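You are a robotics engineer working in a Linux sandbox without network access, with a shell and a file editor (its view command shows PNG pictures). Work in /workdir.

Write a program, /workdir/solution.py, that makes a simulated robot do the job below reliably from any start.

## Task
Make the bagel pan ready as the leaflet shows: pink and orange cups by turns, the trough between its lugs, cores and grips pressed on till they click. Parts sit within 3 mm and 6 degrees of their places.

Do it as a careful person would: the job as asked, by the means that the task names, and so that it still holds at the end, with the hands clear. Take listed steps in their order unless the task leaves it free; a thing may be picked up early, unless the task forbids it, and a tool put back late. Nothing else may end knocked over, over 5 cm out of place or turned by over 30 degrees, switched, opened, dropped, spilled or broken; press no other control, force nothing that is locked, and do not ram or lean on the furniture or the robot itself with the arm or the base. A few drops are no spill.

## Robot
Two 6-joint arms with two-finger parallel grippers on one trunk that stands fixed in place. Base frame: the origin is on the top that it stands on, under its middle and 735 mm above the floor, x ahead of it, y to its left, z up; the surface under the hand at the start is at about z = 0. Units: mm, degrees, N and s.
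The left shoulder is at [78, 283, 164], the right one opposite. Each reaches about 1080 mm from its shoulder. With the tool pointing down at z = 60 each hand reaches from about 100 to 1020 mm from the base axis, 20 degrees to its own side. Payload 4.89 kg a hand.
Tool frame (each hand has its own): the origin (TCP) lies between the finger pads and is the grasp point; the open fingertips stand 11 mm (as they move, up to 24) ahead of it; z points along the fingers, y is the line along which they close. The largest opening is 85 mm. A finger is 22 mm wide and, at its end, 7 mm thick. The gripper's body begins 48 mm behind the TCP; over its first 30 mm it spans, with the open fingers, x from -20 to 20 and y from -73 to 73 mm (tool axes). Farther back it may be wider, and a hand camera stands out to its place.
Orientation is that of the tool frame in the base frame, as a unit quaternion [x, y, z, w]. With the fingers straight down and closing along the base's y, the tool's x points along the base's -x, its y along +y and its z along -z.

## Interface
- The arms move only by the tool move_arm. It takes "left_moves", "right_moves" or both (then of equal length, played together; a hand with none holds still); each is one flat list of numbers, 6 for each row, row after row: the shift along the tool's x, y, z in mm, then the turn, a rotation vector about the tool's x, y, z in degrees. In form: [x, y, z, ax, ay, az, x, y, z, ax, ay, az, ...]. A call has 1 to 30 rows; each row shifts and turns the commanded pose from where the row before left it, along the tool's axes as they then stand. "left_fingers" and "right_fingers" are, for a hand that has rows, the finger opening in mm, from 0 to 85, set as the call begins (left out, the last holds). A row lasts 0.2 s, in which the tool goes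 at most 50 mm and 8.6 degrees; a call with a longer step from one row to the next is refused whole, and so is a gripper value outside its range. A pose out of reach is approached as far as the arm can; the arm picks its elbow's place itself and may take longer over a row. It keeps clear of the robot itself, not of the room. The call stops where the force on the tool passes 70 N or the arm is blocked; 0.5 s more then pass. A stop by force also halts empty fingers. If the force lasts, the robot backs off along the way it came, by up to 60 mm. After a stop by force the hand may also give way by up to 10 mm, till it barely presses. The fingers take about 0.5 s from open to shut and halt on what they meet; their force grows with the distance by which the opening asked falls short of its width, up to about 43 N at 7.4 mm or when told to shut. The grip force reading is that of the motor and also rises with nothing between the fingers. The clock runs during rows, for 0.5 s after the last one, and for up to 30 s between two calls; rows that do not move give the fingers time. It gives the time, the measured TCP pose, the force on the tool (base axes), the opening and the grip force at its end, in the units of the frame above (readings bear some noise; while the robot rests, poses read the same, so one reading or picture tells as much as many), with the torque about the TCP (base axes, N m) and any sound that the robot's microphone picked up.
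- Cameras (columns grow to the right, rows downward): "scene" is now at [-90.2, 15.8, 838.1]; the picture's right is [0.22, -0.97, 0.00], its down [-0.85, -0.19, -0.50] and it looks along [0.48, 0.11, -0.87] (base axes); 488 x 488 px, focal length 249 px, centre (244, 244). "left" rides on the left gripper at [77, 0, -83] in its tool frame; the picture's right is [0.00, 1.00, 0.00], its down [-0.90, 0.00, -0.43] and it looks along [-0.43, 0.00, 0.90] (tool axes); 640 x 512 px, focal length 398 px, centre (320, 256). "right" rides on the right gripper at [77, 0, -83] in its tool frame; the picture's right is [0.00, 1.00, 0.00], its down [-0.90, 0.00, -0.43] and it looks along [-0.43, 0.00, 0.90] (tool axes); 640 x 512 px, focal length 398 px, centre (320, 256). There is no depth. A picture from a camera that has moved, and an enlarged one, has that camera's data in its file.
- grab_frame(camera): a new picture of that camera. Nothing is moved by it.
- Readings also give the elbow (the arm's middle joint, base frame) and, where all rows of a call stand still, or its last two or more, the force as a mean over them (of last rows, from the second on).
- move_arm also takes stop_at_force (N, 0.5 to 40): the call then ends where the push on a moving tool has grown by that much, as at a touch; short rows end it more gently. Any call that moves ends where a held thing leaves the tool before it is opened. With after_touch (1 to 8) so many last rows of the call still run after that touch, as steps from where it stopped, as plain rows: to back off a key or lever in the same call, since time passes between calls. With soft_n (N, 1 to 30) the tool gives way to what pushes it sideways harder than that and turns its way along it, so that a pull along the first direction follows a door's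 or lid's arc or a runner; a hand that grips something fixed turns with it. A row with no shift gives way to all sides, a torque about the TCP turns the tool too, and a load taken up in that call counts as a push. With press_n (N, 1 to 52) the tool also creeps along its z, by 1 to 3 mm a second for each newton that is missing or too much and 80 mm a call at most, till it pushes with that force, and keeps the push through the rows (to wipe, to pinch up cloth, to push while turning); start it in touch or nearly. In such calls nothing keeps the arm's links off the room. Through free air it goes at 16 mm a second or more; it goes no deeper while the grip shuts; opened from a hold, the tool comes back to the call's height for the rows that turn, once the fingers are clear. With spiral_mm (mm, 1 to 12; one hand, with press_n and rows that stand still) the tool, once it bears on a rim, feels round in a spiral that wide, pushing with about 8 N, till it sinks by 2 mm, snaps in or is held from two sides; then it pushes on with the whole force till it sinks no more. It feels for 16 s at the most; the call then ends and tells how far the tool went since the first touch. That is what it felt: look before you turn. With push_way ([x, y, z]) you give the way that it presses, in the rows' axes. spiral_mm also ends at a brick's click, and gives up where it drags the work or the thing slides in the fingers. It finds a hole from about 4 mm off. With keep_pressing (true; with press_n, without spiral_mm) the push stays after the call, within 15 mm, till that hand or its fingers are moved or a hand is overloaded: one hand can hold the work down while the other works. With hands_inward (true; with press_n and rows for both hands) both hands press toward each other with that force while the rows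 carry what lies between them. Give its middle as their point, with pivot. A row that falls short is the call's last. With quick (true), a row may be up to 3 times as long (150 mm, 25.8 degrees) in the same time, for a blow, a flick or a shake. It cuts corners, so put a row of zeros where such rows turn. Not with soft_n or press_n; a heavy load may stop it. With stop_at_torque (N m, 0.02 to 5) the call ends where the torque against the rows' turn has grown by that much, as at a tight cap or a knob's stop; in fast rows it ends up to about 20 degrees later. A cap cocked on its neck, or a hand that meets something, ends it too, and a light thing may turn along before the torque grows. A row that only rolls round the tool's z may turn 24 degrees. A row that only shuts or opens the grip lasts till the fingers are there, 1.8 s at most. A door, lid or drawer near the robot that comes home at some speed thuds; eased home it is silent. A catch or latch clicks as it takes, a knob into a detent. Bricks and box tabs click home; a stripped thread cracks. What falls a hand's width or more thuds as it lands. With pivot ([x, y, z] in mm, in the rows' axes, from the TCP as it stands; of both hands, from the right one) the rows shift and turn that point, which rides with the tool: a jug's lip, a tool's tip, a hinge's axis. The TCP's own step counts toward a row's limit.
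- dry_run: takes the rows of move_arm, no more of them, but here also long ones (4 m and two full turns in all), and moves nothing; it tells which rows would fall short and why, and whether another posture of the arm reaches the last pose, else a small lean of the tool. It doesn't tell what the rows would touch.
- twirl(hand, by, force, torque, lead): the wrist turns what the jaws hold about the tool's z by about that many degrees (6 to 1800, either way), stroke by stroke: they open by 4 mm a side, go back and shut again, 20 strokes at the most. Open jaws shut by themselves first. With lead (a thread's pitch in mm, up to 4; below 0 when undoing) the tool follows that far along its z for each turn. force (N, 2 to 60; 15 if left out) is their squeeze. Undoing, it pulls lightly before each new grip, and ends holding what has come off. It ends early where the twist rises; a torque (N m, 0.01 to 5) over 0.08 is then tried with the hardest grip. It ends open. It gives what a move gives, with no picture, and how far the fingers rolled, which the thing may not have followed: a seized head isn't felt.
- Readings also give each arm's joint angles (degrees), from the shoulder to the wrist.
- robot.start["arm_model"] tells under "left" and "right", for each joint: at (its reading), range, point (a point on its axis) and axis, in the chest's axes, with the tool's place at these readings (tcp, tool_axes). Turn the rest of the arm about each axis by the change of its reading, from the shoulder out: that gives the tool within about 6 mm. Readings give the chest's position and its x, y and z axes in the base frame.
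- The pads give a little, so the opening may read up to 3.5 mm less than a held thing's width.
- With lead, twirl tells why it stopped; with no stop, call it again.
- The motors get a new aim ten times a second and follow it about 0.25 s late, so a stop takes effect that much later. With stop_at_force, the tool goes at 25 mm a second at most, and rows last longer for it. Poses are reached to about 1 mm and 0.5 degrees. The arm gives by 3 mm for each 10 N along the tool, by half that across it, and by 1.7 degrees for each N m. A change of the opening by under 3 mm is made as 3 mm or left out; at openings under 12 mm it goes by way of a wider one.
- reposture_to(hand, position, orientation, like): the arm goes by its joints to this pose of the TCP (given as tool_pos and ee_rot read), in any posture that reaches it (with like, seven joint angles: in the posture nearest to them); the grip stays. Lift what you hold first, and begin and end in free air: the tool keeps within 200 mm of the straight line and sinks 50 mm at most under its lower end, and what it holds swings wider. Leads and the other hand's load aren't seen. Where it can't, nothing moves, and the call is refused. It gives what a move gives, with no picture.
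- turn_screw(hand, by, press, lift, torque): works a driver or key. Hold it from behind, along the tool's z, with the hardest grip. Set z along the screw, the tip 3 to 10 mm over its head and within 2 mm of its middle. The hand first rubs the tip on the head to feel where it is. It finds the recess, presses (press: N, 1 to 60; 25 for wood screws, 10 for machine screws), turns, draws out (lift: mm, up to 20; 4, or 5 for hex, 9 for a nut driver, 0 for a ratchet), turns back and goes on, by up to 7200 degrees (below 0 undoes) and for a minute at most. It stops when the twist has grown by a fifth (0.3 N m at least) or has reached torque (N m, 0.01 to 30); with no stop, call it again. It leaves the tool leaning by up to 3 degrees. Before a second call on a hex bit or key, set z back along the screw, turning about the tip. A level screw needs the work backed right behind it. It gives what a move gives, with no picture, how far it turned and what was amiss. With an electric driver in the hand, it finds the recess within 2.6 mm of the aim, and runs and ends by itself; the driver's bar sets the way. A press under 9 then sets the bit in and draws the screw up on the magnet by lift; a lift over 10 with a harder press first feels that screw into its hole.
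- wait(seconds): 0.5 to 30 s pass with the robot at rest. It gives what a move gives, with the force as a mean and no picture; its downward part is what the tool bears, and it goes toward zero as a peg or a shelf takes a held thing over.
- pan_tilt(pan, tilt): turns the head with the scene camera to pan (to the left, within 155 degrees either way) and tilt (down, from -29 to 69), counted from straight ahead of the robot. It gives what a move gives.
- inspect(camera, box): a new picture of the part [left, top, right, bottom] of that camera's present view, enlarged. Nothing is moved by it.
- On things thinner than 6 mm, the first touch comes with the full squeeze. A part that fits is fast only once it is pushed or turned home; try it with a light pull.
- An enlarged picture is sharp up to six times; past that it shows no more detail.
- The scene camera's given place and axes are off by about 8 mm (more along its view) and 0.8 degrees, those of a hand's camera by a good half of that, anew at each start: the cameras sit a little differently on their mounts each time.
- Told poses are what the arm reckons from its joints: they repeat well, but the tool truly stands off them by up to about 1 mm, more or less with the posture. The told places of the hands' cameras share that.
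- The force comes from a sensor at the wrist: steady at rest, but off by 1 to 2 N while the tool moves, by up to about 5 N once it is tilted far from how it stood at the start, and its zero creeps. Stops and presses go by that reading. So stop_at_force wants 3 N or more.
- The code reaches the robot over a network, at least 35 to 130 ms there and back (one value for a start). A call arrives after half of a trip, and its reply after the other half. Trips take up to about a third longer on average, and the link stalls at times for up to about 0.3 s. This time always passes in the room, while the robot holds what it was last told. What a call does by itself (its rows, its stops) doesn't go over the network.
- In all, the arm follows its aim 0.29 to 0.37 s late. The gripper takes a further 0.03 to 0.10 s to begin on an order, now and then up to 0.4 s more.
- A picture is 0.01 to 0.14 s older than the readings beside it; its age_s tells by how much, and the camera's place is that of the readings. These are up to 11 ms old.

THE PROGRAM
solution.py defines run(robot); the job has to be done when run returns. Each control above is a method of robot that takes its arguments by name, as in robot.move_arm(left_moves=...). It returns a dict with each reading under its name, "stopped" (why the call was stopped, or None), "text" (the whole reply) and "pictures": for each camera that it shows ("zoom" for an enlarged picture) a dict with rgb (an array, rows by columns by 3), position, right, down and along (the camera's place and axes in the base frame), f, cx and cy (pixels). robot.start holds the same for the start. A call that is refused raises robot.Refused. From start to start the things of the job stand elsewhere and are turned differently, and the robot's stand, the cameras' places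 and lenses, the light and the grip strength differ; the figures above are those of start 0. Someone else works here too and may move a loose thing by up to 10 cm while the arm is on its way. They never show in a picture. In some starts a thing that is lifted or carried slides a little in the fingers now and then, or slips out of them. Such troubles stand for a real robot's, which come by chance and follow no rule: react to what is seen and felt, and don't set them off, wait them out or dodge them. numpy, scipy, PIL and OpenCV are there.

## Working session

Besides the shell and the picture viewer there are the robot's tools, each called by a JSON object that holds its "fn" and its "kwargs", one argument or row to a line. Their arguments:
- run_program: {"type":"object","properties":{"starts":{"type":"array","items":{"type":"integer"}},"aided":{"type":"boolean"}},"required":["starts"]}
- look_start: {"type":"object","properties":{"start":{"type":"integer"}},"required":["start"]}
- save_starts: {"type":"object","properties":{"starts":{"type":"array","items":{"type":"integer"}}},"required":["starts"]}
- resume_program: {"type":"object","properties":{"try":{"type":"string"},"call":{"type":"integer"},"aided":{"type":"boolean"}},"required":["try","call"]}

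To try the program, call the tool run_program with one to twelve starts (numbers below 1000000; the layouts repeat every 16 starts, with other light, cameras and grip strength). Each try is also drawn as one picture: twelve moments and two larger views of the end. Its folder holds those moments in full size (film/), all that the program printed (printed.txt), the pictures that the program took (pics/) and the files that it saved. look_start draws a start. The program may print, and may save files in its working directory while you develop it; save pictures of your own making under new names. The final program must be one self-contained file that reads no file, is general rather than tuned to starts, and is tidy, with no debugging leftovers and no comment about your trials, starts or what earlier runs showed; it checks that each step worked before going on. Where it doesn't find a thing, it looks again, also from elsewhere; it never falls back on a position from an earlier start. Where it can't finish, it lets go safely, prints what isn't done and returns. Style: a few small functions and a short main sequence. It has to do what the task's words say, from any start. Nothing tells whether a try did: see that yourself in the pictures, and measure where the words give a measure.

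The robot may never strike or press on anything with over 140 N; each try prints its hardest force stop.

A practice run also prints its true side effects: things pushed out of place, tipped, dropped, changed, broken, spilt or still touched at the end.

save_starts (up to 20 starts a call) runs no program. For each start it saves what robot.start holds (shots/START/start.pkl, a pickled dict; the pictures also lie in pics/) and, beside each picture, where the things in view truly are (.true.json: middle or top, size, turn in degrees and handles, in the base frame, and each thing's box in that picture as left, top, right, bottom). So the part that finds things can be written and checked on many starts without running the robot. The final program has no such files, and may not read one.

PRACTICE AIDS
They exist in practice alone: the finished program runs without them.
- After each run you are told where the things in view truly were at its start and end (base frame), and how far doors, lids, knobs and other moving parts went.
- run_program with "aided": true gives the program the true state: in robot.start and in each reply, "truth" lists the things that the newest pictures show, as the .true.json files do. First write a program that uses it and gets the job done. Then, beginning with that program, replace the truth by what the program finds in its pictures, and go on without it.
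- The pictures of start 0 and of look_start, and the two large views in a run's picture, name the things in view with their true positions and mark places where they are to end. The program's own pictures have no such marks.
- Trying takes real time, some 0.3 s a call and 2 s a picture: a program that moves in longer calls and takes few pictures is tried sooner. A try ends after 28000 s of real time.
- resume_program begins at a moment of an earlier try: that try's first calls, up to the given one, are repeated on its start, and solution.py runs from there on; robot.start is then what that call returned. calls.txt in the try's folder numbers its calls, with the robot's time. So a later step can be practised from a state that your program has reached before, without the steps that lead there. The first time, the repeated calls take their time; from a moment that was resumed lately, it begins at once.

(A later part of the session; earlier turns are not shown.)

```bash
cd /workdir && wc -l src/*.py && cat src/a_model.py src/b_plan.py
```

```text
  299 src/a_model.py
  252 src/b_plan.py
  359 src/c_vision.py
  130 src/d_arms.py
  307 src/e_job.py
 1347 total
"""Makes the bagel pan ready: trough, pink and orange cups by turns, cores, grips.

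Lengths are in mm and angles in degrees. A pose is (x, y, z, yaw, pitch), of a tool or of the middle of a thing.
"""
from contextlib import suppress
from dataclasses import dataclass, field, replace

import cv2
import numpy as np
from scipy.ndimage import gaussian_filter1d, map_coordinates
from scipy.optimize import least_squares
from scipy.spatial.transform import Rotation


class Trouble(Exception):
    """A step did not work; the text says why."""


# ---------------------------------------------------------------- the things of the job

UP = np.array([0.0, 0.0, 1.0])
PAN_FLOOR, RIM_TOP, PIN_TOP, TAB_TOP = 4.0, 12.0, 24.0, 40.0
PINS = [(x, y) for x in (60, -60) for y in (88, 0, -88)]
TABS = [(0, 146.5), (0, -146.5)]
LEAFLET = (96.5, 210.0, 265.0)  # half depth, half width and height of the tent
CARRY = 54.0  # all that lies on the table or sits on the pan is lower than this


def ring(half_x, half_y, radius, z, steps=7):
    """Points round a level rectangle with rounded corners."""
    turn = (np.linspace(0, 1, steps) + np.arange(4)[:, None]) * np.pi / 2
    x = np.array([[1], [-1], [-1], [1]]) * (half_x - radius) + radius * np.cos(turn)
    y = np.array([[1], [1], [-1], [-1]]) * (half_y - radius) + radius * np.sin(turn)
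    return np.column_stack([x.ravel(), y.ravel(), np.full(x.size, z)])


def lathe(*profile, steps=9):
    return np.vstack([ring(r, r, r, z, steps) for r, z in profile])


WOOD, CREAM, GREY, ROSE, RUST, TEAL, SCREENED, SHINY = range(8)
# The logarithms of red and of blue over green, less those of the wood, and the mix of colours that shows an edge best.
HUES = np.array([[0, 0], [-0.13, 0.15], [-0.185, 0.28], [0.33, 0.48], [0.62, -0.3], [-0.85, 0.2]], np.float32)
CONTRASTS = {CREAM: (-0.6, 0.6, 0.6), GREY: (-1, 0, 1), ROSE: (0.6, -1, 0.4), RUST: (0.6, -1, 0.4),
             TEAL: (-0.6, 1, -0.4), SHINY: (0.1, 0.1, 0.1)}


@dataclass(eq=False)
class Kind:
    name: str
    hue: int
    half: tuple  # half sizes; z is up when it is fitted
    outline: np.ndarray  # points whose hull is its silhouette
    pitches: tuple  # the ways in which it can rest
    hold: float  # height above its base at which the pads take it
    seats: list  # x, y, height of its base and yaw, in the pan's frame
    entry: float  # how far above its seat it may first meet the pan
    caught: float  # how far above its seat it stops at most once the seat has caught it
    push: float  # force with which it is slid onto its seat
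    gives: float = 0.0  # how far the fingers may sink into it
    clicks: bool = False

    @property
    def round(self):
        return self.half[0] == self.half[1]


PAN_OUTLINE = ring(103.8, 144.8, 18, 10.2)
CUP = ((31.5, 31.5, 12), lathe((23.6, -12), (31.2, 9), (31.8, 10.2), (31.2, 11.5), (30, 12), steps=13), (0, 180), 21)
TROUGH = Kind("trough", GREY, (14, 60, 12), ring(13.8, 59.8, 5, 12), (0,), 19, [(0, 0, PAN_FLOOR, 0)], 7, 3.5, 4)
PINK = Kind("pink cup", ROSE, *CUP, [(*p, PAN_FLOOR, 0) for p in PINS[1::2]], 20, 19.2, 3, 25)
ORANGE = Kind("orange cup", RUST, *CUP, [(*p, PAN_FLOOR, 0) for p in PINS[::2]], 20, 19.2, 3, 25)
CORE = Kind("core", CREAM, (9.5, 9.5, 17), lathe((9.5, -17), (9.5, 0), (9, 11.3), (7.5, 15.1), (4.1, 17.1), steps=7),
            (0, 90), 25, [(*p, 8.3, 0) for p in PINS], 16, 8, 8, clicks=True)
GRIP = Kind("grip", TEAL, (9, 31, 13),
            np.vstack([ring(4.8 + r, 26.8 + r, r, s * (8.8 + h), 4)
                       for r, h in ((4, 0), (3.5, 2), (2, 3.5), (0, 4)) for s in (1, -1)]),
            (0, 90, 180), 19, [(*p, 22, 90) for p in TABS], 18, 9, 8, clicks=True)
KINDS = (TROUGH, PINK, ORANGE, CORE, GRIP)  # in the leaflet's order


def wrap(angle, period=360):
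    return (angle + period / 2) % period - period / 2


def axes(poses):
    """The axes of a thing at these poses, as columns."""
    yaw, pitch = np.radians(poses[..., 3]), np.radians(poses[..., 4])
    x = np.stack([np.cos(yaw) * np.cos(pitch), np.sin(yaw) * np.cos(pitch), -np.sin(pitch)], -1)
    y = np.stack([-np.sin(yaw), np.cos(yaw), 0 * yaw], -1)
    return np.stack([x, y, np.cross(x, y)], -1)


def tool_axes(poses):
    """The axes of a tool at these poses: pitch 0 points down, and more pitch lifts the camera's side."""
    return axes(poses) * [-1, 1, -1]


def placed(points, pose):
    return np.asarray(points) @ axes(pose).T + pose[:3]


def raised(poses, height):
    return poses + np.array([0, 0, height, 0, 0])


def length(start, end):
    """How far apart two poses are, with turns counted in."""
    return np.linalg.norm((end - start) * [1, 1, 1, 1.5, 2], axis=-1)


def block(pose, half_x, half_y, radius, bottom, top, taper=0.0):
    """An upright obstacle; with taper it narrows along its x as it rises."""
    return [pose[0], pose[1], pose[3], half_x, half_y, radius, bottom, top, taper]


@dataclass(eq=False)
class Thing:
    kind: Kind
    pose: np.ndarray  # pitch 0 is upright, 90 on its side, 180 upside down
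    seat: tuple = None

    @property
    def half(self):
        """Half sizes as it lies."""
        return self.kind.half[::-1] if self.pose[4] == 90 else self.kind.half

    def block(self):
        x, y, z = self.half
        return block(self.pose, x, y, x if x == y else 3, 0, self.pose[2] + z)


@dataclass
class Scene:
    """What is known to be on the table."""
    pan: np.ndarray = None
    leaflet: np.ndarray = None
    things: list = field(default_factory=list)
    failed: list = field(default_factory=list)  # tool poses from which a pick came to nothing
    blocked: list = field(default_factory=list)  # hands and tool poses at which an arm met something
    last_seen: dict = field(default_factory=dict)  # for a kind, where a thing of it went missing

    def seat_pose(self, kind, seat):
        x, y, base, yaw = seat
        return np.array([*placed([x, y, base + kind.half[2]], self.pan), self.pan[3] + yaw, 0])

    def move_pan(self, pose):
        """Takes the pan, which looks the same from both sides, and what sits on it to be at this pose."""
        if self.pan is not None:
            pose[3] = self.pan[3] + wrap(pose[3] - self.pan[3], 180)
        self.pan = pose
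        for thing in self.things:
            if thing.seat:
                thing.pose = self.seat_pose(thing.kind, thing.seat)

    def loose(self, kind):
        return [t for t in self.things if t.kind is kind and not t.seat]

    def failures(self, thing):
        return sum(np.linalg.norm(pose[:2] - thing.pose[:2]) < 25 for pose in self.failed)

    def forget(self, thing):
        self.things.remove(thing)
        self.last_seen[thing.kind] = thing.pose

    def open_seats(self, kind):
        return [s for s in kind.seats if not any(t.kind is kind and t.seat == s for t in self.things)]

    def over_pan(self, point, margin=0.0):
        return self.pan is not None and (abs((point[:3] - self.pan[:3]) @ axes(self.pan))[:2]
                                         < np.array([104, 145]) + margin).all()

    def tall_blocks(self):
        """The head's mast, the leaflet, the walls behind and beside it, and the window's sill and frame."""
        blocks = [block(np.zeros(5), 54, 54, 54, 0, 44), block(np.zeros(5), 88, 27, 5, 85, 110)]
        if self.leaflet is not None:
            depth, width, height = LEAFLET
            x, y = self.leaflet[:2]
            blocks += [block(self.leaflet, depth + 4, width + 4, 0, 0, height + 4, depth / height),
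                       block([x + 600, y, 0, 0], 500, 2000, 0, 0, 2000),
                       block([x, y + 1100, 0, 0], 2000, 500, 0, 0, 2000),
                       block([x + 535, y - 1180, 0, 0], 500, 1000, 0, 190, 270),
                       block([x + 570, y - 1180, 0, 0], 500, 1000, 0, 190, 2000)]
        return blocks

    def low_blocks(self, without=()):
        """The pan and the parts."""
        def on_pan(x, y):
            return [*placed([x, y, 0], self.pan), self.pan[3]]
        return ([block(self.pan, 104, 145, 18, 0, PAN_FLOOR)]
                + [block(on_pan(100 * side, 0), 5, 140, 5, 0, RIM_TOP) for side in (1, -1)]
                + [block(on_pan(0, 141 * side), 99, 5, 5, 0, RIM_TOP) for side in (1, -1)]
                + [block(on_pan(*p), 3, 3, 3, 0, PIN_TOP) for p in PINS]
                + [block(on_pan(*p), 24, 2, 0, 0, TAB_TOP) for p in TABS]
                + [t.block() for t in self.things if t not in without])


# ---------------------------------------------------------------- the robot's shape

SIDE = {"left": 1, "right": -1}
OTHER = {"left": "right", "right": "left"}
PARKED = {hand: np.array([370.0, 370 * side, 300, 0, 0]) for hand, side in SIDE.items()}
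FEET = [block([60, 420 * side, 0, 0], 101, 101, 101, 0, 130) for side in SIDE.values()]  # with the robot's margin
POLE = np.array([[*p, 18] for p in np.linspace([8, 0, 50], [-90, 0, 830], 32)])
# Balls (x, y, z, radius) in the tool's frame; those of a finger count from its tip and its pad's face.
FINGER = np.array([[-7.5, 3.3, -4, 4.5], [7.5, 3.3, -4, 4.5], [0, 3.3, -4, 4.5], [-4, 6.5, -13, 8.5],
                   [4, 6.5, -13, 8.5], [-4, 6.5, -26, 8.5], [4, 6.5, -26, 8.5], [-5, 19, -49, 14],
                   [5, 19, -49, 14], [-8, 6, -50, 14], [8, 6, -50, 14]])
HAND = np.array([[0, 50, -58, 25], [0, -50, -58, 25], [0, 22, -78, 30], [0, -22, -78, 30], [82, 0, -93, 24],
                 [55, 0, -102, 20], [-43, 0, -90, 22], [-43, 0, -106, 22], [0, 0, -118, 45], [0, 0, -155, 45],
                 [0, 0, -195, 48], [0, 0, -250, 64]])


def fingertip(opening):
    """How far the fingertips stand ahead of the TCP."""
    return 24.3 - 0.957 * (57.15 - np.sqrt(57.15 ** 2 - max(opening / 2 - 5.1, 0) ** 2))


def hand_balls(*openings):
    finger = np.vstack([FINGER + [0, opening / 2, fingertip(opening), 0] for opening in openings])
    return np.vstack([finger, finger * [1, -1, 1, 1], HAND])


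def in_base(balls, poses):
    centres = balls[:, :3] @ tool_axes(poses).transpose(0, 2, 1) + poses[:, None, :3]
    return np.concatenate([centres, np.broadcast_to(balls[:, 3:], (len(poses), len(balls), 1))], -1)


def chain(start, end, count, radius):
    centres = np.linspace(start, end, count, axis=1)
    return np.concatenate([centres, np.full((*centres.shape[:2], 1), radius)], -1)


def arm_balls(hand, poses):
    """Balls of the wrist, the forearm and the root of an arm at these tool poses, and how far its joints are
    from their limits."""
    side, tool = SIDE[hand], tool_axes(poses)
    base = np.broadcast_to([60.0, 420 * side, 164], (len(poses), 3))
    wrist = poses[:, :3] - 242 * tool[..., 2]
    x, y, _ = (wrist - base).T
    heading = np.arctan2(y, x) + side * np.arcsin(np.minimum(134 / np.hypot(x, y), 1))
    ahead = np.column_stack([np.cos(heading), np.sin(heading), 0 * heading])
    inward = side * np.cross(ahead, UP)
    link = side * np.cross(inward, tool[..., 2])
    link /= np.linalg.norm(link, axis=1, keepdims=True)
    forearm = wrist - 100 * link - 127 * inward
    out, high = ((forearm - base) * ahead).sum(1), forearm[:, 2] - 164
    span = np.hypot(out, high)
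    lift = np.arctan2(high, out) + np.arccos(np.clip((425 ** 2 + span ** 2 - 392 ** 2) / (850 * span), -1, 1))
    elbow = base + 425 * (np.cos(lift)[:, None] * ahead + np.sin(lift)[:, None] * UP)
    roll = np.degrees(np.arccos(np.clip(-(link * tool[..., 0]).sum(1), -1, 1)))
    slack = np.min([span - 175, 790 - span, out, 164 - roll, 160 - abs(np.degrees(heading))], 0)
    root = [chain(base - 60 * UP, base, 2, 63), chain(base + 75 * inward, base + 145 * inward, 2, 63),
            chain(base + 138 * inward, elbow + 138 * inward, 8, 55)[:, 1:]]
    return (chain(wrist, wrist - 110 * link, 3, 50)[:, 1:],
            np.concatenate([chain(elbow, forearm, 7, 55), chain(forearm, forearm + 127 * inward, 3, 50)[:, 1:2]], 1),
            np.concatenate(root, 1), slack)


def all_balls(hand, pose, opening=85):
    *arm, _ = arm_balls(hand, pose[None])
    return np.concatenate([in_base(hand_balls(opening), pose[None]), *arm], 1)[0]


def ball_gaps(balls, others):
    apart = balls[..., :, None, :3] - others[..., None, :, :3]
    return (np.linalg.norm(apart, axis=-1) - balls[..., :, None, 3] - others[..., None, :, 3]).min((-1, -2))


def block_gaps(balls, blocks):
    x, y, yaw, half_x, half_y, radius, bottom, top, taper = np.array(blocks, float).T
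    dx, dy, z = balls[..., :1] - x, balls[..., 1:2] - y, balls[..., 2:3]
    cos, sin = np.cos(np.radians(yaw)), np.sin(np.radians(yaw))
    u = (abs(dx * cos + dy * sin) - half_x + radius + taper * np.minimum(z, top)) / np.hypot(1, taper)
    v = abs(dy * cos - dx * sin) - half_y + radius

    def outside(a, b):
        return np.hypot(np.maximum(a, 0), np.maximum(b, 0)) + np.minimum(np.maximum(a, b), 0)
    return (outside(outside(u, v) - radius, np.maximum(bottom - z, z - top)) - balls[..., 3:]).min((-1, -2))


def clearance(scene, hand, poses, balls, floor=CARRY - 4):
    """Room left at each tool pose, with these balls on the tool; below 0 the pose will not do."""
    wrist, forearm, root, slack = arm_balls(hand, poses)
    end = np.concatenate([in_base(balls, poses), wrist], 1)
    moving = np.concatenate([end, forearm], 1)
    other = all_balls(OTHER[hand], PARKED[OTHER[hand]])
    return np.min([slack, (moving[..., 2] - moving[..., 3]).min(1) - floor, ball_gaps(end, root) - 10,
                   block_gaps(end, FEET), ball_gaps(moving, POLE) - 18, ball_gaps(moving, other) - 25,
                   block_gaps(moving, scene.tall_blocks()),
                   *(length(poses, pose) - 35 for arm, pose in scene.blocked if arm == hand)], 0)


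def unwound(hand, poses):
    """The same poses, with each yaw in the range through which the wrist can roll."""
    x, y, _ = (poses[..., :3] - 242 * tool_axes(poses)[..., 2] - [60, 420 * SIDE[hand], 0]).T
    heading = np.degrees(np.arctan2(y, x) + SIDE[hand] * np.arcsin(np.minimum(134 / np.hypot(x, y), 1)))
    return np.concatenate([poses[..., :3], (heading + wrap(poses[..., 3] - heading))[..., None], poses[..., 4:]], -1)


# ---------------------------------------------------------------- planning

YAWS = wrap(np.arange(0.0, 360, 15))
PITCHES = (0, 10, -10, 20, -20, 30, -30, 40, 50)
CAMERA, SIGHT = np.array([77, 0, -83]), np.array([-0.31, 0, 0.95])  # in the tool's frame
TURNING_PITCHES = (-35, 55, -40, 50, -30, 60)


def line(start, end, step=45.0, turn=7.5):
    """Poses from start to end, evenly spaced."""
    change = end - start
    count = max(np.linalg.norm(change[:3]) / step, np.linalg.norm(change[3:]) / turn, 1)
    return np.linspace(start, end, int(np.ceil(count)) + 1)


def routes(scene, hand, start, goal, balls):
    """Ways from start to goal that stay clear of everything, the short ones first."""
    least = min(0, clearance(scene, hand, np.array([start, goal]), balls).min()) - 1

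    def free(a, b):
        return clearance(scene, hand, line(a, b, 15, 6), balls).min() >= least

    if free(start, goal):
        yield [goal]
    chance = np.random.default_rng(0)
    spread = chance.normal(size=(600, 5)) * [90, 90, 70, 35, 15] * chance.uniform(0.2, 1.6, (600, 1))
    spread[:, 2] = abs(spread[:, 2])
    vias = start + chance.uniform(0, 1, (600, 5)) * (goal - start) + spread
    vias = vias[(clearance(scene, hand, vias, balls) > 3) & (abs(vias[:, 4]) < 60)]
    leaving, arriving = [], []
    for via in vias[np.argsort(length(start, vias) + length(vias, goal))][:200]:
        leaves, arrives = free(start, via), free(via, goal)
        if leaves and arrives:
            yield [via, goal]
        elif leaves:
            leaving.append(via)
            yield from ([via, b, goal] for b in arriving[:6] if free(via, b))
        elif arrives:
            arriving.append(via)
            yield from ([a, via, goal] for a in leaving[:6] if free(a, via))


@dataclass(eq=False)
class Grasp:
    hand: str
    thing: Thing
    pose: np.ndarray
    width: float
    cost: float = 0.0

    @property
    def middle(self):
        """The thing's middle in the tool's frame."""
        return (self.thing.pose[:3] - self.pose[:3]) @ tool_axes(self.pose)

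    @property
    def above(self):
        return raised(self.pose, CARRY)

    def outline(self, pose):
        """The thing's outline when the tool has this pose."""
        held = (placed(self.thing.kind.outline, self.thing.pose) - self.pose[:3]) @ tool_axes(self.pose)
        return held @ tool_axes(pose).T + pose[:3]

    def balls(self):
        """The hand with the thing in it."""
        radius = min(self.thing.kind.half)
        grid = np.stack(np.meshgrid([-1, 1], [-1, 0, 1], [-1, 1]), -1).reshape(-1, 3)
        inner = np.unique(grid * (np.array(self.thing.kind.half) - radius), axis=0)
        centres = (placed(inner, self.thing.pose) - self.pose[:3]) @ tool_axes(self.pose)
        return np.vstack([hand_balls(self.width), np.column_stack([centres, np.full(len(centres), radius)])])


@dataclass(eq=False)
class Transfer:
    """One pick and place: onto a seat, or else onto the table."""
    grasp: Grasp
    release: np.ndarray  # of the tool
    target: np.ndarray  # of the thing
    seat: tuple
    cost: float

    @property
    def hover(self):
        return raised(self.release, CARRY - (self.seat[2] if self.seat else 0))


def cramped(thing):
    """Whether a thing lies so near the foot of an arm that closed fingers are kept from going there."""
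    return block_gaps(np.array([[*thing.pose[:3], 0]]), FEET) < 22


def wide(thing, width):
    """Opening with which the fingers come down on a thing; wide open, they stand back and astride the foot."""
    return 85 if cramped(thing) else width + 11


def loosened(width):
    """Opening with which the fingers leave a thing."""
    return width + 7


def grasp_pose(thing, yaw, pitch, width, short):
    """Where the tool takes a thing; a leaning tool takes it so many mm short of its middle."""
    pose = np.array([*thing.pose[:3], yaw, pitch])
    point = tool_axes(pose)[:, 2]
    lowest = 3 - 9 * point[2] + 11 * abs(np.sin(np.radians(pitch)))
    pose[2] += max(thing.kind.hold if thing.pose[4] != 90 else 0, lowest) - thing.half[2]
    pose[:2] += short * np.sign(pitch) * np.array([np.cos(np.radians(yaw)), np.sin(np.radians(yaw))])
    pose[:3] += point * (9 - fingertip(width))
    return pose


def landing_costs(scene, hand, poses, openings, rise, blocks):
    """How ill each pose suits for coming down on it from rise above; infinite where it will not do."""
    balls = hand_balls(*np.linspace(*openings, 2 + int(openings[0] - openings[1]) // 20))
    room = clearance(scene, hand, poses, hand_balls(openings[0]), 0)
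    costs, good = np.full(len(poses), np.inf), room > 0
    if good.any():
        low = poses[good]
        near = block_gaps(in_base(balls, low), blocks)
        above = np.min([clearance(scene, hand, raised(low, rise * part), hand_balls(openings[0]), -50)
                        for part in (0, 0.5, 1)], 0)
        costs[good] = np.where((near > 0) & (above > 0), 4 * np.maximum(10 - near, 0) + np.maximum(25 - above, 0)
                               + 4 * np.maximum(6 - above, 0), np.inf)
    return costs


def grasps(scene, hand, thing, turning):
    """All the ways in which a hand can take a thing, or those that can also turn it up by a quarter."""
    x, y, _ = thing.half
    if turning:
        ways = [(180 * (pitch < 0), pitch, 2 * y) for pitch in TURNING_PITCHES]
    elif x == y:
        ways = [(yaw - thing.pose[3], pitch, 2 * y) for yaw in YAWS for pitch in PITCHES]
    else:
        ways = [(turn, pitch, 2 * (x if turn % 180 else y)) for turn in (0, 90, 180, 270) for pitch in PITCHES]
    found = []
    for width, shy in [(w, shy) for shy in (0, 6) for w in {w for *_, w in ways if w < 70}]:
        if shy and (turning or found and min(grasp.cost for grasp in found) < 60):
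            break
        poses = unwound(hand, np.array([grasp_pose(thing, thing.pose[3] + turn, pitch, width,
                                                   max(17.5 - x, 0) if turning else shy * (abs(pitch) >= 30))
                                        for turn, pitch, w in ways if w == width]))
        costs = landing_costs(scene, hand, poses, (wide(thing, width), width), CARRY, scene.low_blocks([thing]))
        costs += (0 if turning else abs(poses[:, 4]) + 10 * (poses[:, 4] < 0)) + 15 * (width > 2 * min(x, y))
        costs += 0.05 * abs(poses[:, 3]) + 40 * (thing.pose[1] * SIDE[hand] < -100) + shy
        costs += sum(60 * (length(poses, pose) < 25) for pose in scene.failed)
        found += [Grasp(hand, thing, pose, width, cost) for pose, cost in zip(poses, costs) if cost < np.inf]
    return sorted(found, key=lambda grasp: grasp.cost)


def release_poses(grasp, target, yaws):
    """The tool's poses at which a grasped thing is at the target, with each of these yaws."""
    pitch = grasp.pose[4] - (grasp.thing.pose[4] - target[4]) * np.sign(grasp.pose[4])
    poses = np.array([[0, 0, 0, grasp.pose[3] + yaw - grasp.thing.pose[3], pitch] for yaw in yaws])
    poses[:, :3] = target[:3] - tool_axes(poses) @ grasp.middle
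    return unwound(grasp.hand, poses)


def transfer(scene, grasp, target, yaws, seat=None):
    """The best way to bring a grasped thing to a target with one of these yaws, or None."""
    thing, hand, poses = grasp.thing, grasp.hand, release_poses(grasp, target, yaws)
    around = [t for t in scene.things if t is thing or seat and t.seat and t.seat[:2] == seat[:2]]
    costs = landing_costs(scene, hand, poses, (loosened(grasp.width), grasp.width), CARRY - (seat[2] if seat else 0),
                          scene.low_blocks(around))
    costs += 0.05 * abs(poses[:, 3]) + 0.05 * abs(poses[:, 3] - grasp.pose[3])
    best = np.argmin(costs)
    if costs[best] < np.inf:
        return Transfer(grasp, poses[best], np.array([*target[:3], yaws[best], target[4]]), seat,
                        grasp.cost + costs[best])
    return None


def varied(options, count):
    """The first few grasps, with no more than two of a sort."""
    sorts, kept = [], []
    for grasp in options:
        sort = (grasp.pose[4], grasp.width)
        if sorts.count(sort) < 2:
            sorts.append(sort)
            kept.append(grasp)
    return kept[:count]


def onto_seat(scene, grasp, seat):
    target = scene.seat_pose(grasp.thing.kind, seat)
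    return transfer(scene, grasp, target, YAWS if grasp.thing.kind.round else target[3] + np.array([0, 180]), seat)


def free_spots(scene, hand, thing):
    """Places on the table with room all round, in easy reach of the hand, the nearest first."""
    spots = np.array([[x, y * SIDE[hand], 10, max(thing.kind.half)]
                      for x in range(170, 620, 25) for y in range(-100, 520, 25)], float)
    room = block_gaps(spots[:, None], scene.low_blocks([thing]))
    far = block_gaps(spots[:, None], scene.tall_blocks() + FEET)
    reach = np.hypot(spots[:, 0] - 60, spots[:, 1] - 420 * SIDE[hand])
    costs = (np.linalg.norm(spots[:, :2] - thing.pose[:2], axis=1) + 8 * np.maximum(45 - room, 0)
             + 2 * np.maximum(290 - reach, 0) + 2 * np.maximum(100 - far, 0))
    kept = []
    for spot in spots[np.argsort(costs)][(np.minimum(room, far) > 20)[np.argsort(costs)], :2]:
        if all(np.linalg.norm(spot - other) > 60 for other in kept):
            kept.append(spot)
    return kept[:6]


def onto_table(scene, grasp, spot, pitch):
    target = np.array([*spot, grasp.thing.kind.half[0 if pitch == 90 else 2], 0, pitch])
    move = transfer(scene, grasp, target, YAWS)
    return move and replace(move, cost=move.cost + 0.1 * np.linalg.norm(spot - grasp.thing.pose[:2]))


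def direct_transfers(scene, thing, seat):
    """Transfers that put a thing on its seat, or else turn it a quarter toward upright, the best first."""
    moves = []
    for hand in sorted(SIDE, key=lambda h: -SIDE[h] * thing.pose[1]):
        if moves and min(move.cost for move in moves) < 60:
            break
        options = grasps(scene, hand, thing, thing.pose[4] > 0)
        if thing.pose[4] == 0:
            moves += filter(None, (onto_seat(scene, grasp, seat) for grasp in varied(options, 12)))
        elif options:
            moves += filter(None, (onto_table(scene, grasp, spot, thing.pose[4] - 90)
                                   for spot in free_spots(scene, hand, thing) for grasp in options[:4]))
    return sorted(moves, key=lambda move: move.cost)


def shifts(scene, thing, seat):
    """Transfers that put a thing down elsewhere, where a direct transfer can take it."""
    for hand in sorted(SIDE, key=lambda h: -SIDE[h] * thing.pose[1]):
        options = varied(grasps(scene, hand, thing, False), 3)
        for spot in free_spots(scene, hand, thing) if options else []:
            target = np.array([*spot, thing.half[2], 0, thing.pose[4]])
            for yaw in (0, 45, -45, 90, -90, 135, -135, 180):
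                for move in filter(None, (transfer(scene, grasp, target, [yaw]) for grasp in options)):
                    after = replace(thing, pose=move.target)
                    if direct_transfers(replace(scene, things=[after if t is thing else t for t in scene.things]),
                                        after, seat):
                        yield move
                    break


def viewpoints(scene, hand, point, distance, yaws=YAWS, pitches=(25, 10, 40, 0)):
    """Tool poses from which the hand's camera has this point in view above the fingers, the best first."""
    poses = np.array([[0, 0, 0, yaw, pitch] for yaw in yaws for pitch in pitches], float)
    liking = np.array([0.1 * abs(wrap(yaw - yaws[0])) + 5 * rank for yaw in yaws for rank in range(len(pitches))])
    poses[:, :3] = point - tool_axes(poses) @ (CAMERA + distance * SIGHT)
    poses = unwound(hand, poses)
    room = clearance(scene, hand, poses, hand_balls(85))
    return [poses[i] for i in np.argsort(liking + np.maximum(20 - room, 0)) if room[i] > 0]
```

```bash
cd /workdir && cat src/c_vision.py
```

```text
# ---------------------------------------------------------------- seeing


TRUNK = (lathe((48, 0), (48, 42)), np.vstack([ring(86, 26, 3, z) for z in (85, 110)]),
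         *(lathe((75, 0), (75, 12), (60, 90)) + [*foot[:2], 0] for foot in FEET))


def camera_axes(shot):
    return np.array([shot["right"], shot["down"], shot["along"]], float).T


def told_mount(shot, tool_position):
    """A camera's place on its hand as the robot tells it: a shift from the TCP and a turn, in its own axes."""
    return np.array([*((shot["position"] - tool_position) @ camera_axes(shot)), 0, 0, 0])


def values_at(image, pixels, beyond):
    size = np.array(image.shape[::-1])
    columns, rows = np.moveaxis(np.clip(np.round(pixels), 0, size - 1).astype(int), -1, 0)
    return np.where(((pixels > 0) & (pixels < size - 1)).all(-1), image[rows, columns], beyond)


class Picture:
    """What a hand's camera saw, with the hue of each pixel."""

    def __init__(self, shot, tool_position, mount, screens):
        self.shot, self.tool_position, self.screens = shot, tool_position, screens
        self.centre = np.array([shot["cx"], shot["cy"]]) - 0.5
        self.remount(mount)
        rgb = shot["rgb"].astype(np.float32)
        smooth = np.log(cv2.GaussianBlur(rgb, (0, 0), 1.0) + 4)
        chroma = smooth[..., ::2] - smooth[..., 1:2]
        screened = self.behind(screens)
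        wooden = (abs(chroma - [0.16, -0.33]) < [0.13, 0.2]).all(-1) & ~screened
        wood = np.median(chroma[wooden], 0) if wooden.mean() > 0.01 else np.array([0.16, -0.26])
        self.hues = np.argmin([((chroma - np.float32(wood) - hue) ** 2).sum(-1) for hue in HUES], 0).astype(np.uint8)
        self.hues[screened] = SCREENED
        self.paleness = (chroma - np.float32(wood)) @ np.float32([-1, 1])
        self.brightness = smooth[..., 1] - np.median(smooth[wooden if wooden.any() else ~screened, 1])
        for points in TRUNK:
            self.screen(points, 4)
        self.rgb = rgb * np.exp(np.insert([0.16, -0.26] - wood, 1, 0)).astype(np.float32)

    def remount(self, mount):
        self.eye = self.tool_position + camera_axes(self.shot) @ mount[:3]
        self.turn = camera_axes(self.shot) @ Rotation.from_rotvec(mount[3:], degrees=True).as_matrix()

    def project(self, points):
        seen = (points - self.eye) @ self.turn
        return self.centre + self.shot["f"] * seen[..., :2] / np.maximum(seen[..., 2:], 1)

    def rays(self, pixels):
        slopes = (pixels - self.centre) / self.shot["f"]
        rays = np.concatenate([slopes, np.ones_like(slopes[..., :1])], -1) @ self.turn.T
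        return rays / np.linalg.norm(rays, axis=-1, keepdims=True)

    def on_level(self, pixels, z):
        rays = self.rays(pixels)
        return self.eye + rays * (z - self.eye[2]) / np.minimum(rays[..., 2:], -0.01)

    def scale(self, point):
        """Pixels to a millimetre at this point."""
        return self.shot["f"] / max((point[:3] - self.eye) @ self.turn[:, 2], 1)

    def behind(self, balls):
        """The pixels that these balls cover."""
        rows, columns = self.shot["rgb"].shape[:2]
        rays = self.rays(np.stack(np.meshgrid(np.arange(1.5, columns, 4), np.arange(1.5, rows, 4)), -1))
        centres, radii = balls[:, :3] - self.eye, 1.1 * balls[:, 3] + 1
        distances = np.linalg.norm(centres, axis=1)
        apart = distances > radii + 25
        covered = (rays @ centres[apart].T > np.sqrt(distances[apart] ** 2 - radii[apart] ** 2)).any(-1)
        return cv2.resize(covered.astype(np.uint8), (columns, rows), interpolation=cv2.INTER_NEAREST) > 0

    def silhouette(self, points, margin=0.0):
        """The pixels within so many mm of the hull of these points."""
        mask, ahead = np.zeros(self.hues.shape, np.uint8), points[(points - self.eye) @ self.turn[:, 2] > 15]
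        if len(ahead):
            hull = cv2.convexHull(np.round(self.project(ahead)).astype(np.int32))
            cv2.fillConvexPoly(mask, hull, 1)
            cv2.polylines(mask, [hull], True, 1, int(np.clip(2 * margin * self.scale(ahead.mean(0)), 1, 60)))
        return mask > 0

    def screen(self, points, margin):
        """Leaves what these points enclose out of all further looking."""
        self.hues[self.silhouette(points, margin)] = SCREENED

    def hues_at(self, pixels):
        return values_at(self.hues, pixels, SCREENED)

    def colours_at(self, pixels):
        return cv2.remap(self.rgb, pixels.astype(np.float32), None, cv2.INTER_LINEAR, borderMode=cv2.BORDER_REPLICATE)


class Edges:
    """The edges that a picture shows within reach (in mm) of the outline of some points."""

    def __init__(self, picture, hue, points, reach):
        self.picture = picture
        pixels = picture.project(points)
        starts = cv2.convexHull(pixels.astype(np.float32), returnPoints=False).ravel()
        ends = np.roll(starts, -1)
        sides = pixels[ends] - pixels[starts]
        lengths = np.linalg.norm(sides, axis=1) + 1e-9
        marks = np.append(0, np.cumsum(np.minimum(lengths, 800)))
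        along = np.interp(np.arange(0.5, marks[-1], np.clip(marks[-1] / 80, 2, 7)), marks, np.arange(len(marks)))
        side, unit = along.astype(int), np.eye(len(points))
        blend = unit[starts[side]] * (1 - along % 1)[:, None] + unit[ends[side]] * (along % 1)[:, None]
        normals, places = (sides[:, ::-1] * [1, -1] / lengths[:, None])[side], picture.project(blend @ points)
        reach = np.clip(reach * picture.scale(points.mean(0)), 2, 40)
        steps = np.arange(-reach - 2, reach + 2.1, 0.5)
        lines = places[:, None] + steps[:, None] * normals[:, None]
        colours, hues = picture.colours_at(lines), picture.hues_at(lines)
        fall = -2 * gaussian_filter1d(colours @ CONTRASTS[hue], 2, order=1, mode="nearest")
        fall /= colours.mean((1, 2))[:, None] + 10
        peaks = fall * (fall > np.roll(fall, 1, 1)) * (fall > np.roll(fall, -1, 1))
        best = 4 + np.argmax((peaks * (1 - 0.5 * (steps / reach) ** 2))[:, 4:-4], 1)
        before, peak, after = (fall[np.arange(len(best)), best + k] for k in (-1, 0, 1))
        offsets = steps[best] + 0.25 * (after - before) / (abs(2 * peak - before - after) + 1e-9)
        self.open = (hues <= (GREY if hue == GREY else TEAL)).all(1) & (picture.rays(places)[:, 2] < -0.45)
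        found = self.open & (peak > np.maximum(0.015, np.maximum(before, after)))
        self.blend, self.normals = blend[found], normals[found]
        self.places = places[found] + offsets[found, None] * self.normals

    def misses(self, points):
        return ((self.picture.project(self.blend @ points) - self.places) * self.normals).sum(1)


def fit(pictures, hue, shape, spread, reaches, swell=0.4):
    """The change, of about this spread, that lays the outline of shape(change) on the pictures' edges, which blur
    may have swollen a little; then how much of the outline is in view, and how much of that lies on an edge."""
    spread = np.append(spread, swell)
    change, unit = np.zeros(len(spread)), np.eye(len(spread))
    for reach in reaches:
        edges = [Edges(picture, hue, shape(change), reach) for picture in pictures]

        def misses(tried):
            points = shape(tried)
            return np.concatenate([e.misses(points) + tried[-1] for e in edges] + [tried / spread])
        now, step = misses(change), np.zeros(len(spread))
        slopes = np.column_stack([100 * (misses(change + 0.01 * row) - now) for row in unit])
        for width in (8, 4, 2, 1.4, 1, 0.7, 0.7):
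            weighted = slopes.T / (1 + ((now + slopes @ step) / width) ** 2)
            step = -np.linalg.solve(weighted @ slopes, weighted @ now)
        change = change + step
        change[-1] = np.clip(change[-1], -1.3, 1.6)
    in_view = np.concatenate([e.open for e in edges])
    on_edges = np.exp(-0.5 * misses(change)[:-len(spread)] ** 2).sum() / max(in_view.sum(), 1)
    return change[:-1], in_view.mean(), on_edges


def slid(pose, change):
    """A pose after a shift over the table and a turn."""
    return pose + np.array([change[0], change[1], 0, change[2], 0])


def search(pictures, masks, inside, outside, grid):
    """The level pose in a grid of x, y and yaw that best has the points inside on the masks, and wood outside."""
    best, points = None, np.vstack([inside, outside])
    weights = np.repeat([1, -1], [len(inside), len(outside)]) / len(points)
    votes = [np.float32(mask) - (picture.hues == WOOD) for picture, mask in zip(pictures, masks)]
    for _ in range(3):
        poses = np.insert(np.stack(np.meshgrid(*grid), -1).reshape(-1, 3), [2, 3], 0, 1)
        scores = np.zeros(len(poses))
        for part in np.array_split(np.arange(len(poses)), len(poses) // 3000 + 1):
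            spots = points @ axes(poses[part]).transpose(0, 2, 1) + poses[part, None, :3]
            scores[part] = sum(values_at(vote, p.project(spots), 0) @ weights for p, vote in zip(pictures, votes))
        best = poses[scores.argmax()]
        grid = [value + np.linspace(-1, 1, 7) * (steps[1] - steps[0]) for value, steps in zip(best[[0, 1, 3]], grid)]
    return best, scores.max()


def leaflet_outline(pose):
    depth, width, height = LEAFLET
    return placed([[depth * x, y, height * (1 - abs(x))] for x in np.linspace(-1, 1, 21)
                   for y in np.linspace(-width, width, 15)], pose)


def find_leaflet(pictures):
    depth, width, height = LEAFLET
    face = [[depth * (z / height - 1), y, z] for z in (5, 15, 40) for y in np.linspace(4 - width, width - 4, 7)]
    face += [[depth * (z / height - 1), side * (width - 4), z] for z in (10, 20, 30, 50) for side in (1, -1)]
    table = [[-depth - gap, y, 0] for gap in (5, 15) for y in np.linspace(-width, width, 7)]
    table += [[x - depth, side * (width + gap), 0] for x in (4, 12, 20) for gap in (6, 18, 40) for side in (1, -1)]
    paper = [np.isin(picture.hues, [CREAM, GREY]) & (picture.brightness > 0.15) for picture in pictures]
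    pose, score = search(pictures, paper, face, table,
                         [np.arange(380.0, 800, 14), np.arange(-350.0, 350, 20), np.arange(-24.0, 25, 4)])
    return pose if score > 0.5 else None


def find_pan(pictures):
    inside = np.vstack([ring(95, 136, 60, 8, 3), ring(97, 138, 18, 8, 2), ring(100, 141, 45, 8, 2)])
    outside = np.vstack([ring(114, 155, 70, 8, 3), ring(112, 153, 25, 8, 2), ring(108, 149, 50, 8, 2)])
    pose, score = search(pictures, [picture.hues == GREY for picture in pictures], inside, outside,
                         [np.arange(110.0, 640, 16), np.arange(-400.0, 400, 16), np.arange(-90.0, 90, 7.5)])
    return pose if score > 0.3 else None


def fit_pan(pictures, pose, reaches):
    change, in_view, on_edges = fit(pictures, GREY, lambda c: placed(PAN_OUTLINE, slid(pose, c)), (0.7, 0.7, 0.3), reaches, 0.01)
    return slid(pose, change), in_view, on_edges


def calibrate(pictures, mount, pan):
    """A camera's true mount and the pan's pose, from several views of the pan, and how well these agree."""
    def shape(change):
        for picture in pictures:
            picture.remount(mount + change[3:9])
        return placed(PAN_OUTLINE, raised(slid(pan, change), change[9]))
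    change, _, on_edges = fit(pictures, GREY, shape, (5, 5, 1, 2, 2, 6, 0.4, 0.4, 0.4, 0.2), (14, 9, 5, 2, 2), 0.01)
    return mount + change[3:9], slid(pan, change), on_edges


def guesses(picture, scene, kind, evidence, blob):
    """Rough poses of a thing that would cover much of a blob and little else, the likeliest first."""
    left, top, width, height = cv2.boundingRect(blob.astype(np.uint8))
    middle = np.array([left + width / 2, top + height / 2])
    ground = PAN_FLOOR * scene.over_pan(picture.on_level(middle, 15))
    zoom = min(1, 0.8 / picture.scale(picture.on_level(middle, 15)))
    margin = int(max(kind.half) * picture.scale(picture.on_level(middle, 15))) + 2
    window = np.pad(evidence, margin)[top:top + height + 2 * margin, left:left + width + 2 * margin]
    window = cv2.resize(window, None, fx=zoom, fy=zoom, interpolation=cv2.INTER_AREA)
    found = []
    for pitch in kind.pitches:
        z = ground + kind.half[0 if pitch == 90 else 2]
        for yaw in [0] if kind.round and pitch != 90 else np.arange(-90, 90, 10):
            pose = np.array([*picture.on_level(middle, z), yaw, pitch])
            corners = zoom * (picture.project(placed(kind.outline, pose)) - middle)
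            anchor = np.ceil(abs(corners).max(0)).astype(int)
            kernel = np.zeros(2 * anchor[::-1] + 1, np.float32)
            cv2.fillConvexPoly(kernel, cv2.convexHull(np.round(16 * (corners + anchor)).astype(np.int32)), 1, shift=4)
            _, score, _, place = cv2.minMaxLoc(cv2.filter2D(window, -1, kernel, borderType=cv2.BORDER_CONSTANT))
            pose[:3] = picture.on_level((np.array(place) + 0.5) / zoom - 0.5 + [left - margin, top - margin], z)
            found.append((score, pose))
    found.sort(key=lambda guess: -guess[0])
    best = [next(pose for _, pose in found if pose[4] == pitch) for pitch in kind.pitches]
    return best + [pose + [0, 0, 0, 180, 0] for pose in best if pose[4] == 90]


def slot_evidence(picture, pose):
    """Above 0 if a grip at this pose shows its dark slot, below 0 if it should but does not."""
    facing = -axes(pose)[:, 2] @ (picture.eye - pose[:3]) / np.linalg.norm(picture.eye - pose[:3])
    lines = placed([[[x, y, -13] for y in np.linspace(-20, 20, 9)] for x in np.linspace(-5, 5, 21)], pose)
    across = np.median(picture.colours_at(picture.project(lines))[..., 1], 1)
    darkest = 4 + np.argmin(across[4:-4])
    depth = min(across[:darkest].max(), across[darkest:].max()) / (across[darkest] + 1)
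    return np.clip(4 * (depth - 1.2), -1, 1) * np.clip(facing - 0.15, 0, 0.3)


def share(picture, kind, pose, hues):
    """How much of a thing's silhouette has one of these hues."""
    points = placed(kind.outline, pose)
    return np.isin(picture.hues_at(picture.project((points + np.roll(points, 7, 0) + pose[:3]) / 3)), hues).mean()


def refine(picture, kind, pose, least_in_view=0.55):
    """The pose nearby at which a resting thing fits the picture best, and how well, from 0 to 1."""
    hue = SHINY if kind is TROUGH and pose[2] > kind.half[2] + 2 else kind.hue
    change, in_view, on_edges = fit([picture], hue, lambda c: placed(kind.outline, slid(pose, c)),
                                    (8, 8, 15), (6, 3, 1.5))
    pose = slid(pose, change)
    hues = picture.hues[picture.silhouette(placed(kind.outline, pose))]
    own = np.isin(hues, [kind.hue, CREAM] if kind is TROUGH else kind.hue).sum() / max((hues != SCREENED).sum(), 1)
    return pose, (in_view > least_in_view) * on_edges * min(1.0, own / 0.6)


def evidence_of(picture, scene, kind):
    """Above 0 where the picture may show a loose thing of this kind, below 0 where it shows the table."""
    evidence = np.float32(picture.hues == kind.hue) - (picture.hues == WOOD)
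    if kind is TROUGH:
        evidence[picture.hues == CREAM] = 0.5
        evidence[picture.silhouette(placed(ring(104, 148, 18, 10), scene.pan), 3)] = 0
    if kind is CORE:
        paleness = cv2.GaussianBlur(picture.paleness * (picture.hues <= CREAM), (0, 0), 1.5)
        glare = cv2.morphologyEx(paleness, cv2.MORPH_TOPHAT, np.ones((91, 91))) < 0.1
        evidence[(evidence > 0) & glare] = -1
    for thing in scene.things:
        if thing.seat and thing.kind is kind or thing.kind is TROUGH and kind is CORE:
            evidence[picture.silhouette(placed(thing.kind.outline, thing.pose), 3)] = 0
    return evidence


def best_fit(picture, scene, kind, evidence, blob):
    """The pose that explains a blob best and how well it fits; in doubt, the pose in which it was last seen."""
    known = [t.pose for t in scene.loose(kind) if (blob & picture.silhouette(placed(kind.outline, t.pose))).any()]
    fits = [(*refine(picture, kind, pose), 0.06) for pose in known]
    fits += [(*refine(picture, kind, pose, 0.8), -2e-4 * pose[4]) for pose in guesses(picture, scene, kind, evidence, blob)]
    return max(fits, key=lambda f: f[1] + f[2] + (slot_evidence(picture, f[0]) if kind is GRIP and f[1] else 0))[:2]


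def sightings(picture, scene, kind):
    """Poses of the loose things of a kind that a picture shows."""
    evidence = evidence_of(picture, scene, kind)
    count, blobs, stats, middles = cv2.connectedComponentsWithStats(
        cv2.morphologyEx((evidence > 0).astype(np.uint8), cv2.MORPH_OPEN, np.ones((4, 4))))
    for number in range(1, count):
        spot = picture.on_level(middles[number], 15)
        usual = 4 * kind.half[0] * kind.half[1] * picture.scale(spot) ** 2
        if not (0.4 * usual < stats[number, 4] < 10 * usual and -90 < spot[0] < 750 and abs(spot[1]) < 650):
            continue
        blob = blobs == number
        while blob.sum() > 0.4 * usual:
            pose, quality = best_fit(picture, scene, kind, evidence * (blob | (evidence < 0)), blob)
            covered = picture.silhouette(placed(kind.outline, pose), 2)
            if quality < 0.3 or (blob & covered).sum() < 0.3 * usual:
                break
            blob &= ~covered
            if quality > 0.6:
                yield pose


def track_things(scene, picture):
    """Brings the loose things up to date with a picture, and returns those that it shows."""
    seen = []
    for kind in filter(scene.open_seats, KINDS):
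        unseen = scene.loose(kind)
        for pose in list(sightings(picture, scene, kind)):
            thing = min(unseen, key=lambda t: np.linalg.norm(t.pose[:2] - pose[:2]), default=None)
            if thing and np.linalg.norm(thing.pose[:2] - pose[:2]) < 1.7 * kind.half[0]:
                unseen.remove(thing)
                thing.pose = pose
            else:
                thing = Thing(kind, pose)
                scene.things.append(thing)
            seen.append(thing)
        for thing in unseen:
            if share(picture, kind, thing.pose, [WOOD]) > 0.7:
                scene.forget(thing)
    return seen


def track_pan(scene, picture):
    """Tells whether a picture from close above shows the pan about where it was, and follows it if it shows much."""
    pose, in_view, on_edges = fit_pan([picture], scene.pan, (5, 2, 1.5))
    seen = in_view > 0.04 and on_edges > (0.62 if in_view > 0.2 else 0.45) and length(pose, scene.pan) < 5
    if seen and in_view > 0.2:
        scene.move_pan(pose)
    return seen


def refind_pan(scene, picture):
    """Searches a picture for the pan; tells whether it shows enough of it to be sure."""
    rough = find_pan([picture])
    if rough is not None:
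        pose, in_view, on_edges = fit_pan([picture], rough, (14, 9, 5, 2, 1.5))
        log('refind', pose, round(in_view, 2), round(on_edges, 2))
        if in_view > 0.5 and on_edges > 0.65:
            scene.move_pan(pose)
            return True
    return False


def is_seated(picture, thing):
    """Whether a picture shows a thing on its seat; it is given the benefit of the doubt if it is hidden."""
    pose, quality = refine(picture, thing.kind, thing.pose, 0)
    log('seated', thing.kind.name, pose - thing.pose, round(quality, 2), round(share(picture, thing.kind, thing.pose, [SCREENED]), 2))
    return (quality > 0.5 and np.linalg.norm(pose[:2] - thing.pose[:2]) < 3
            or share(picture, thing.kind, thing.pose, [SCREENED]) > 0.5)
```

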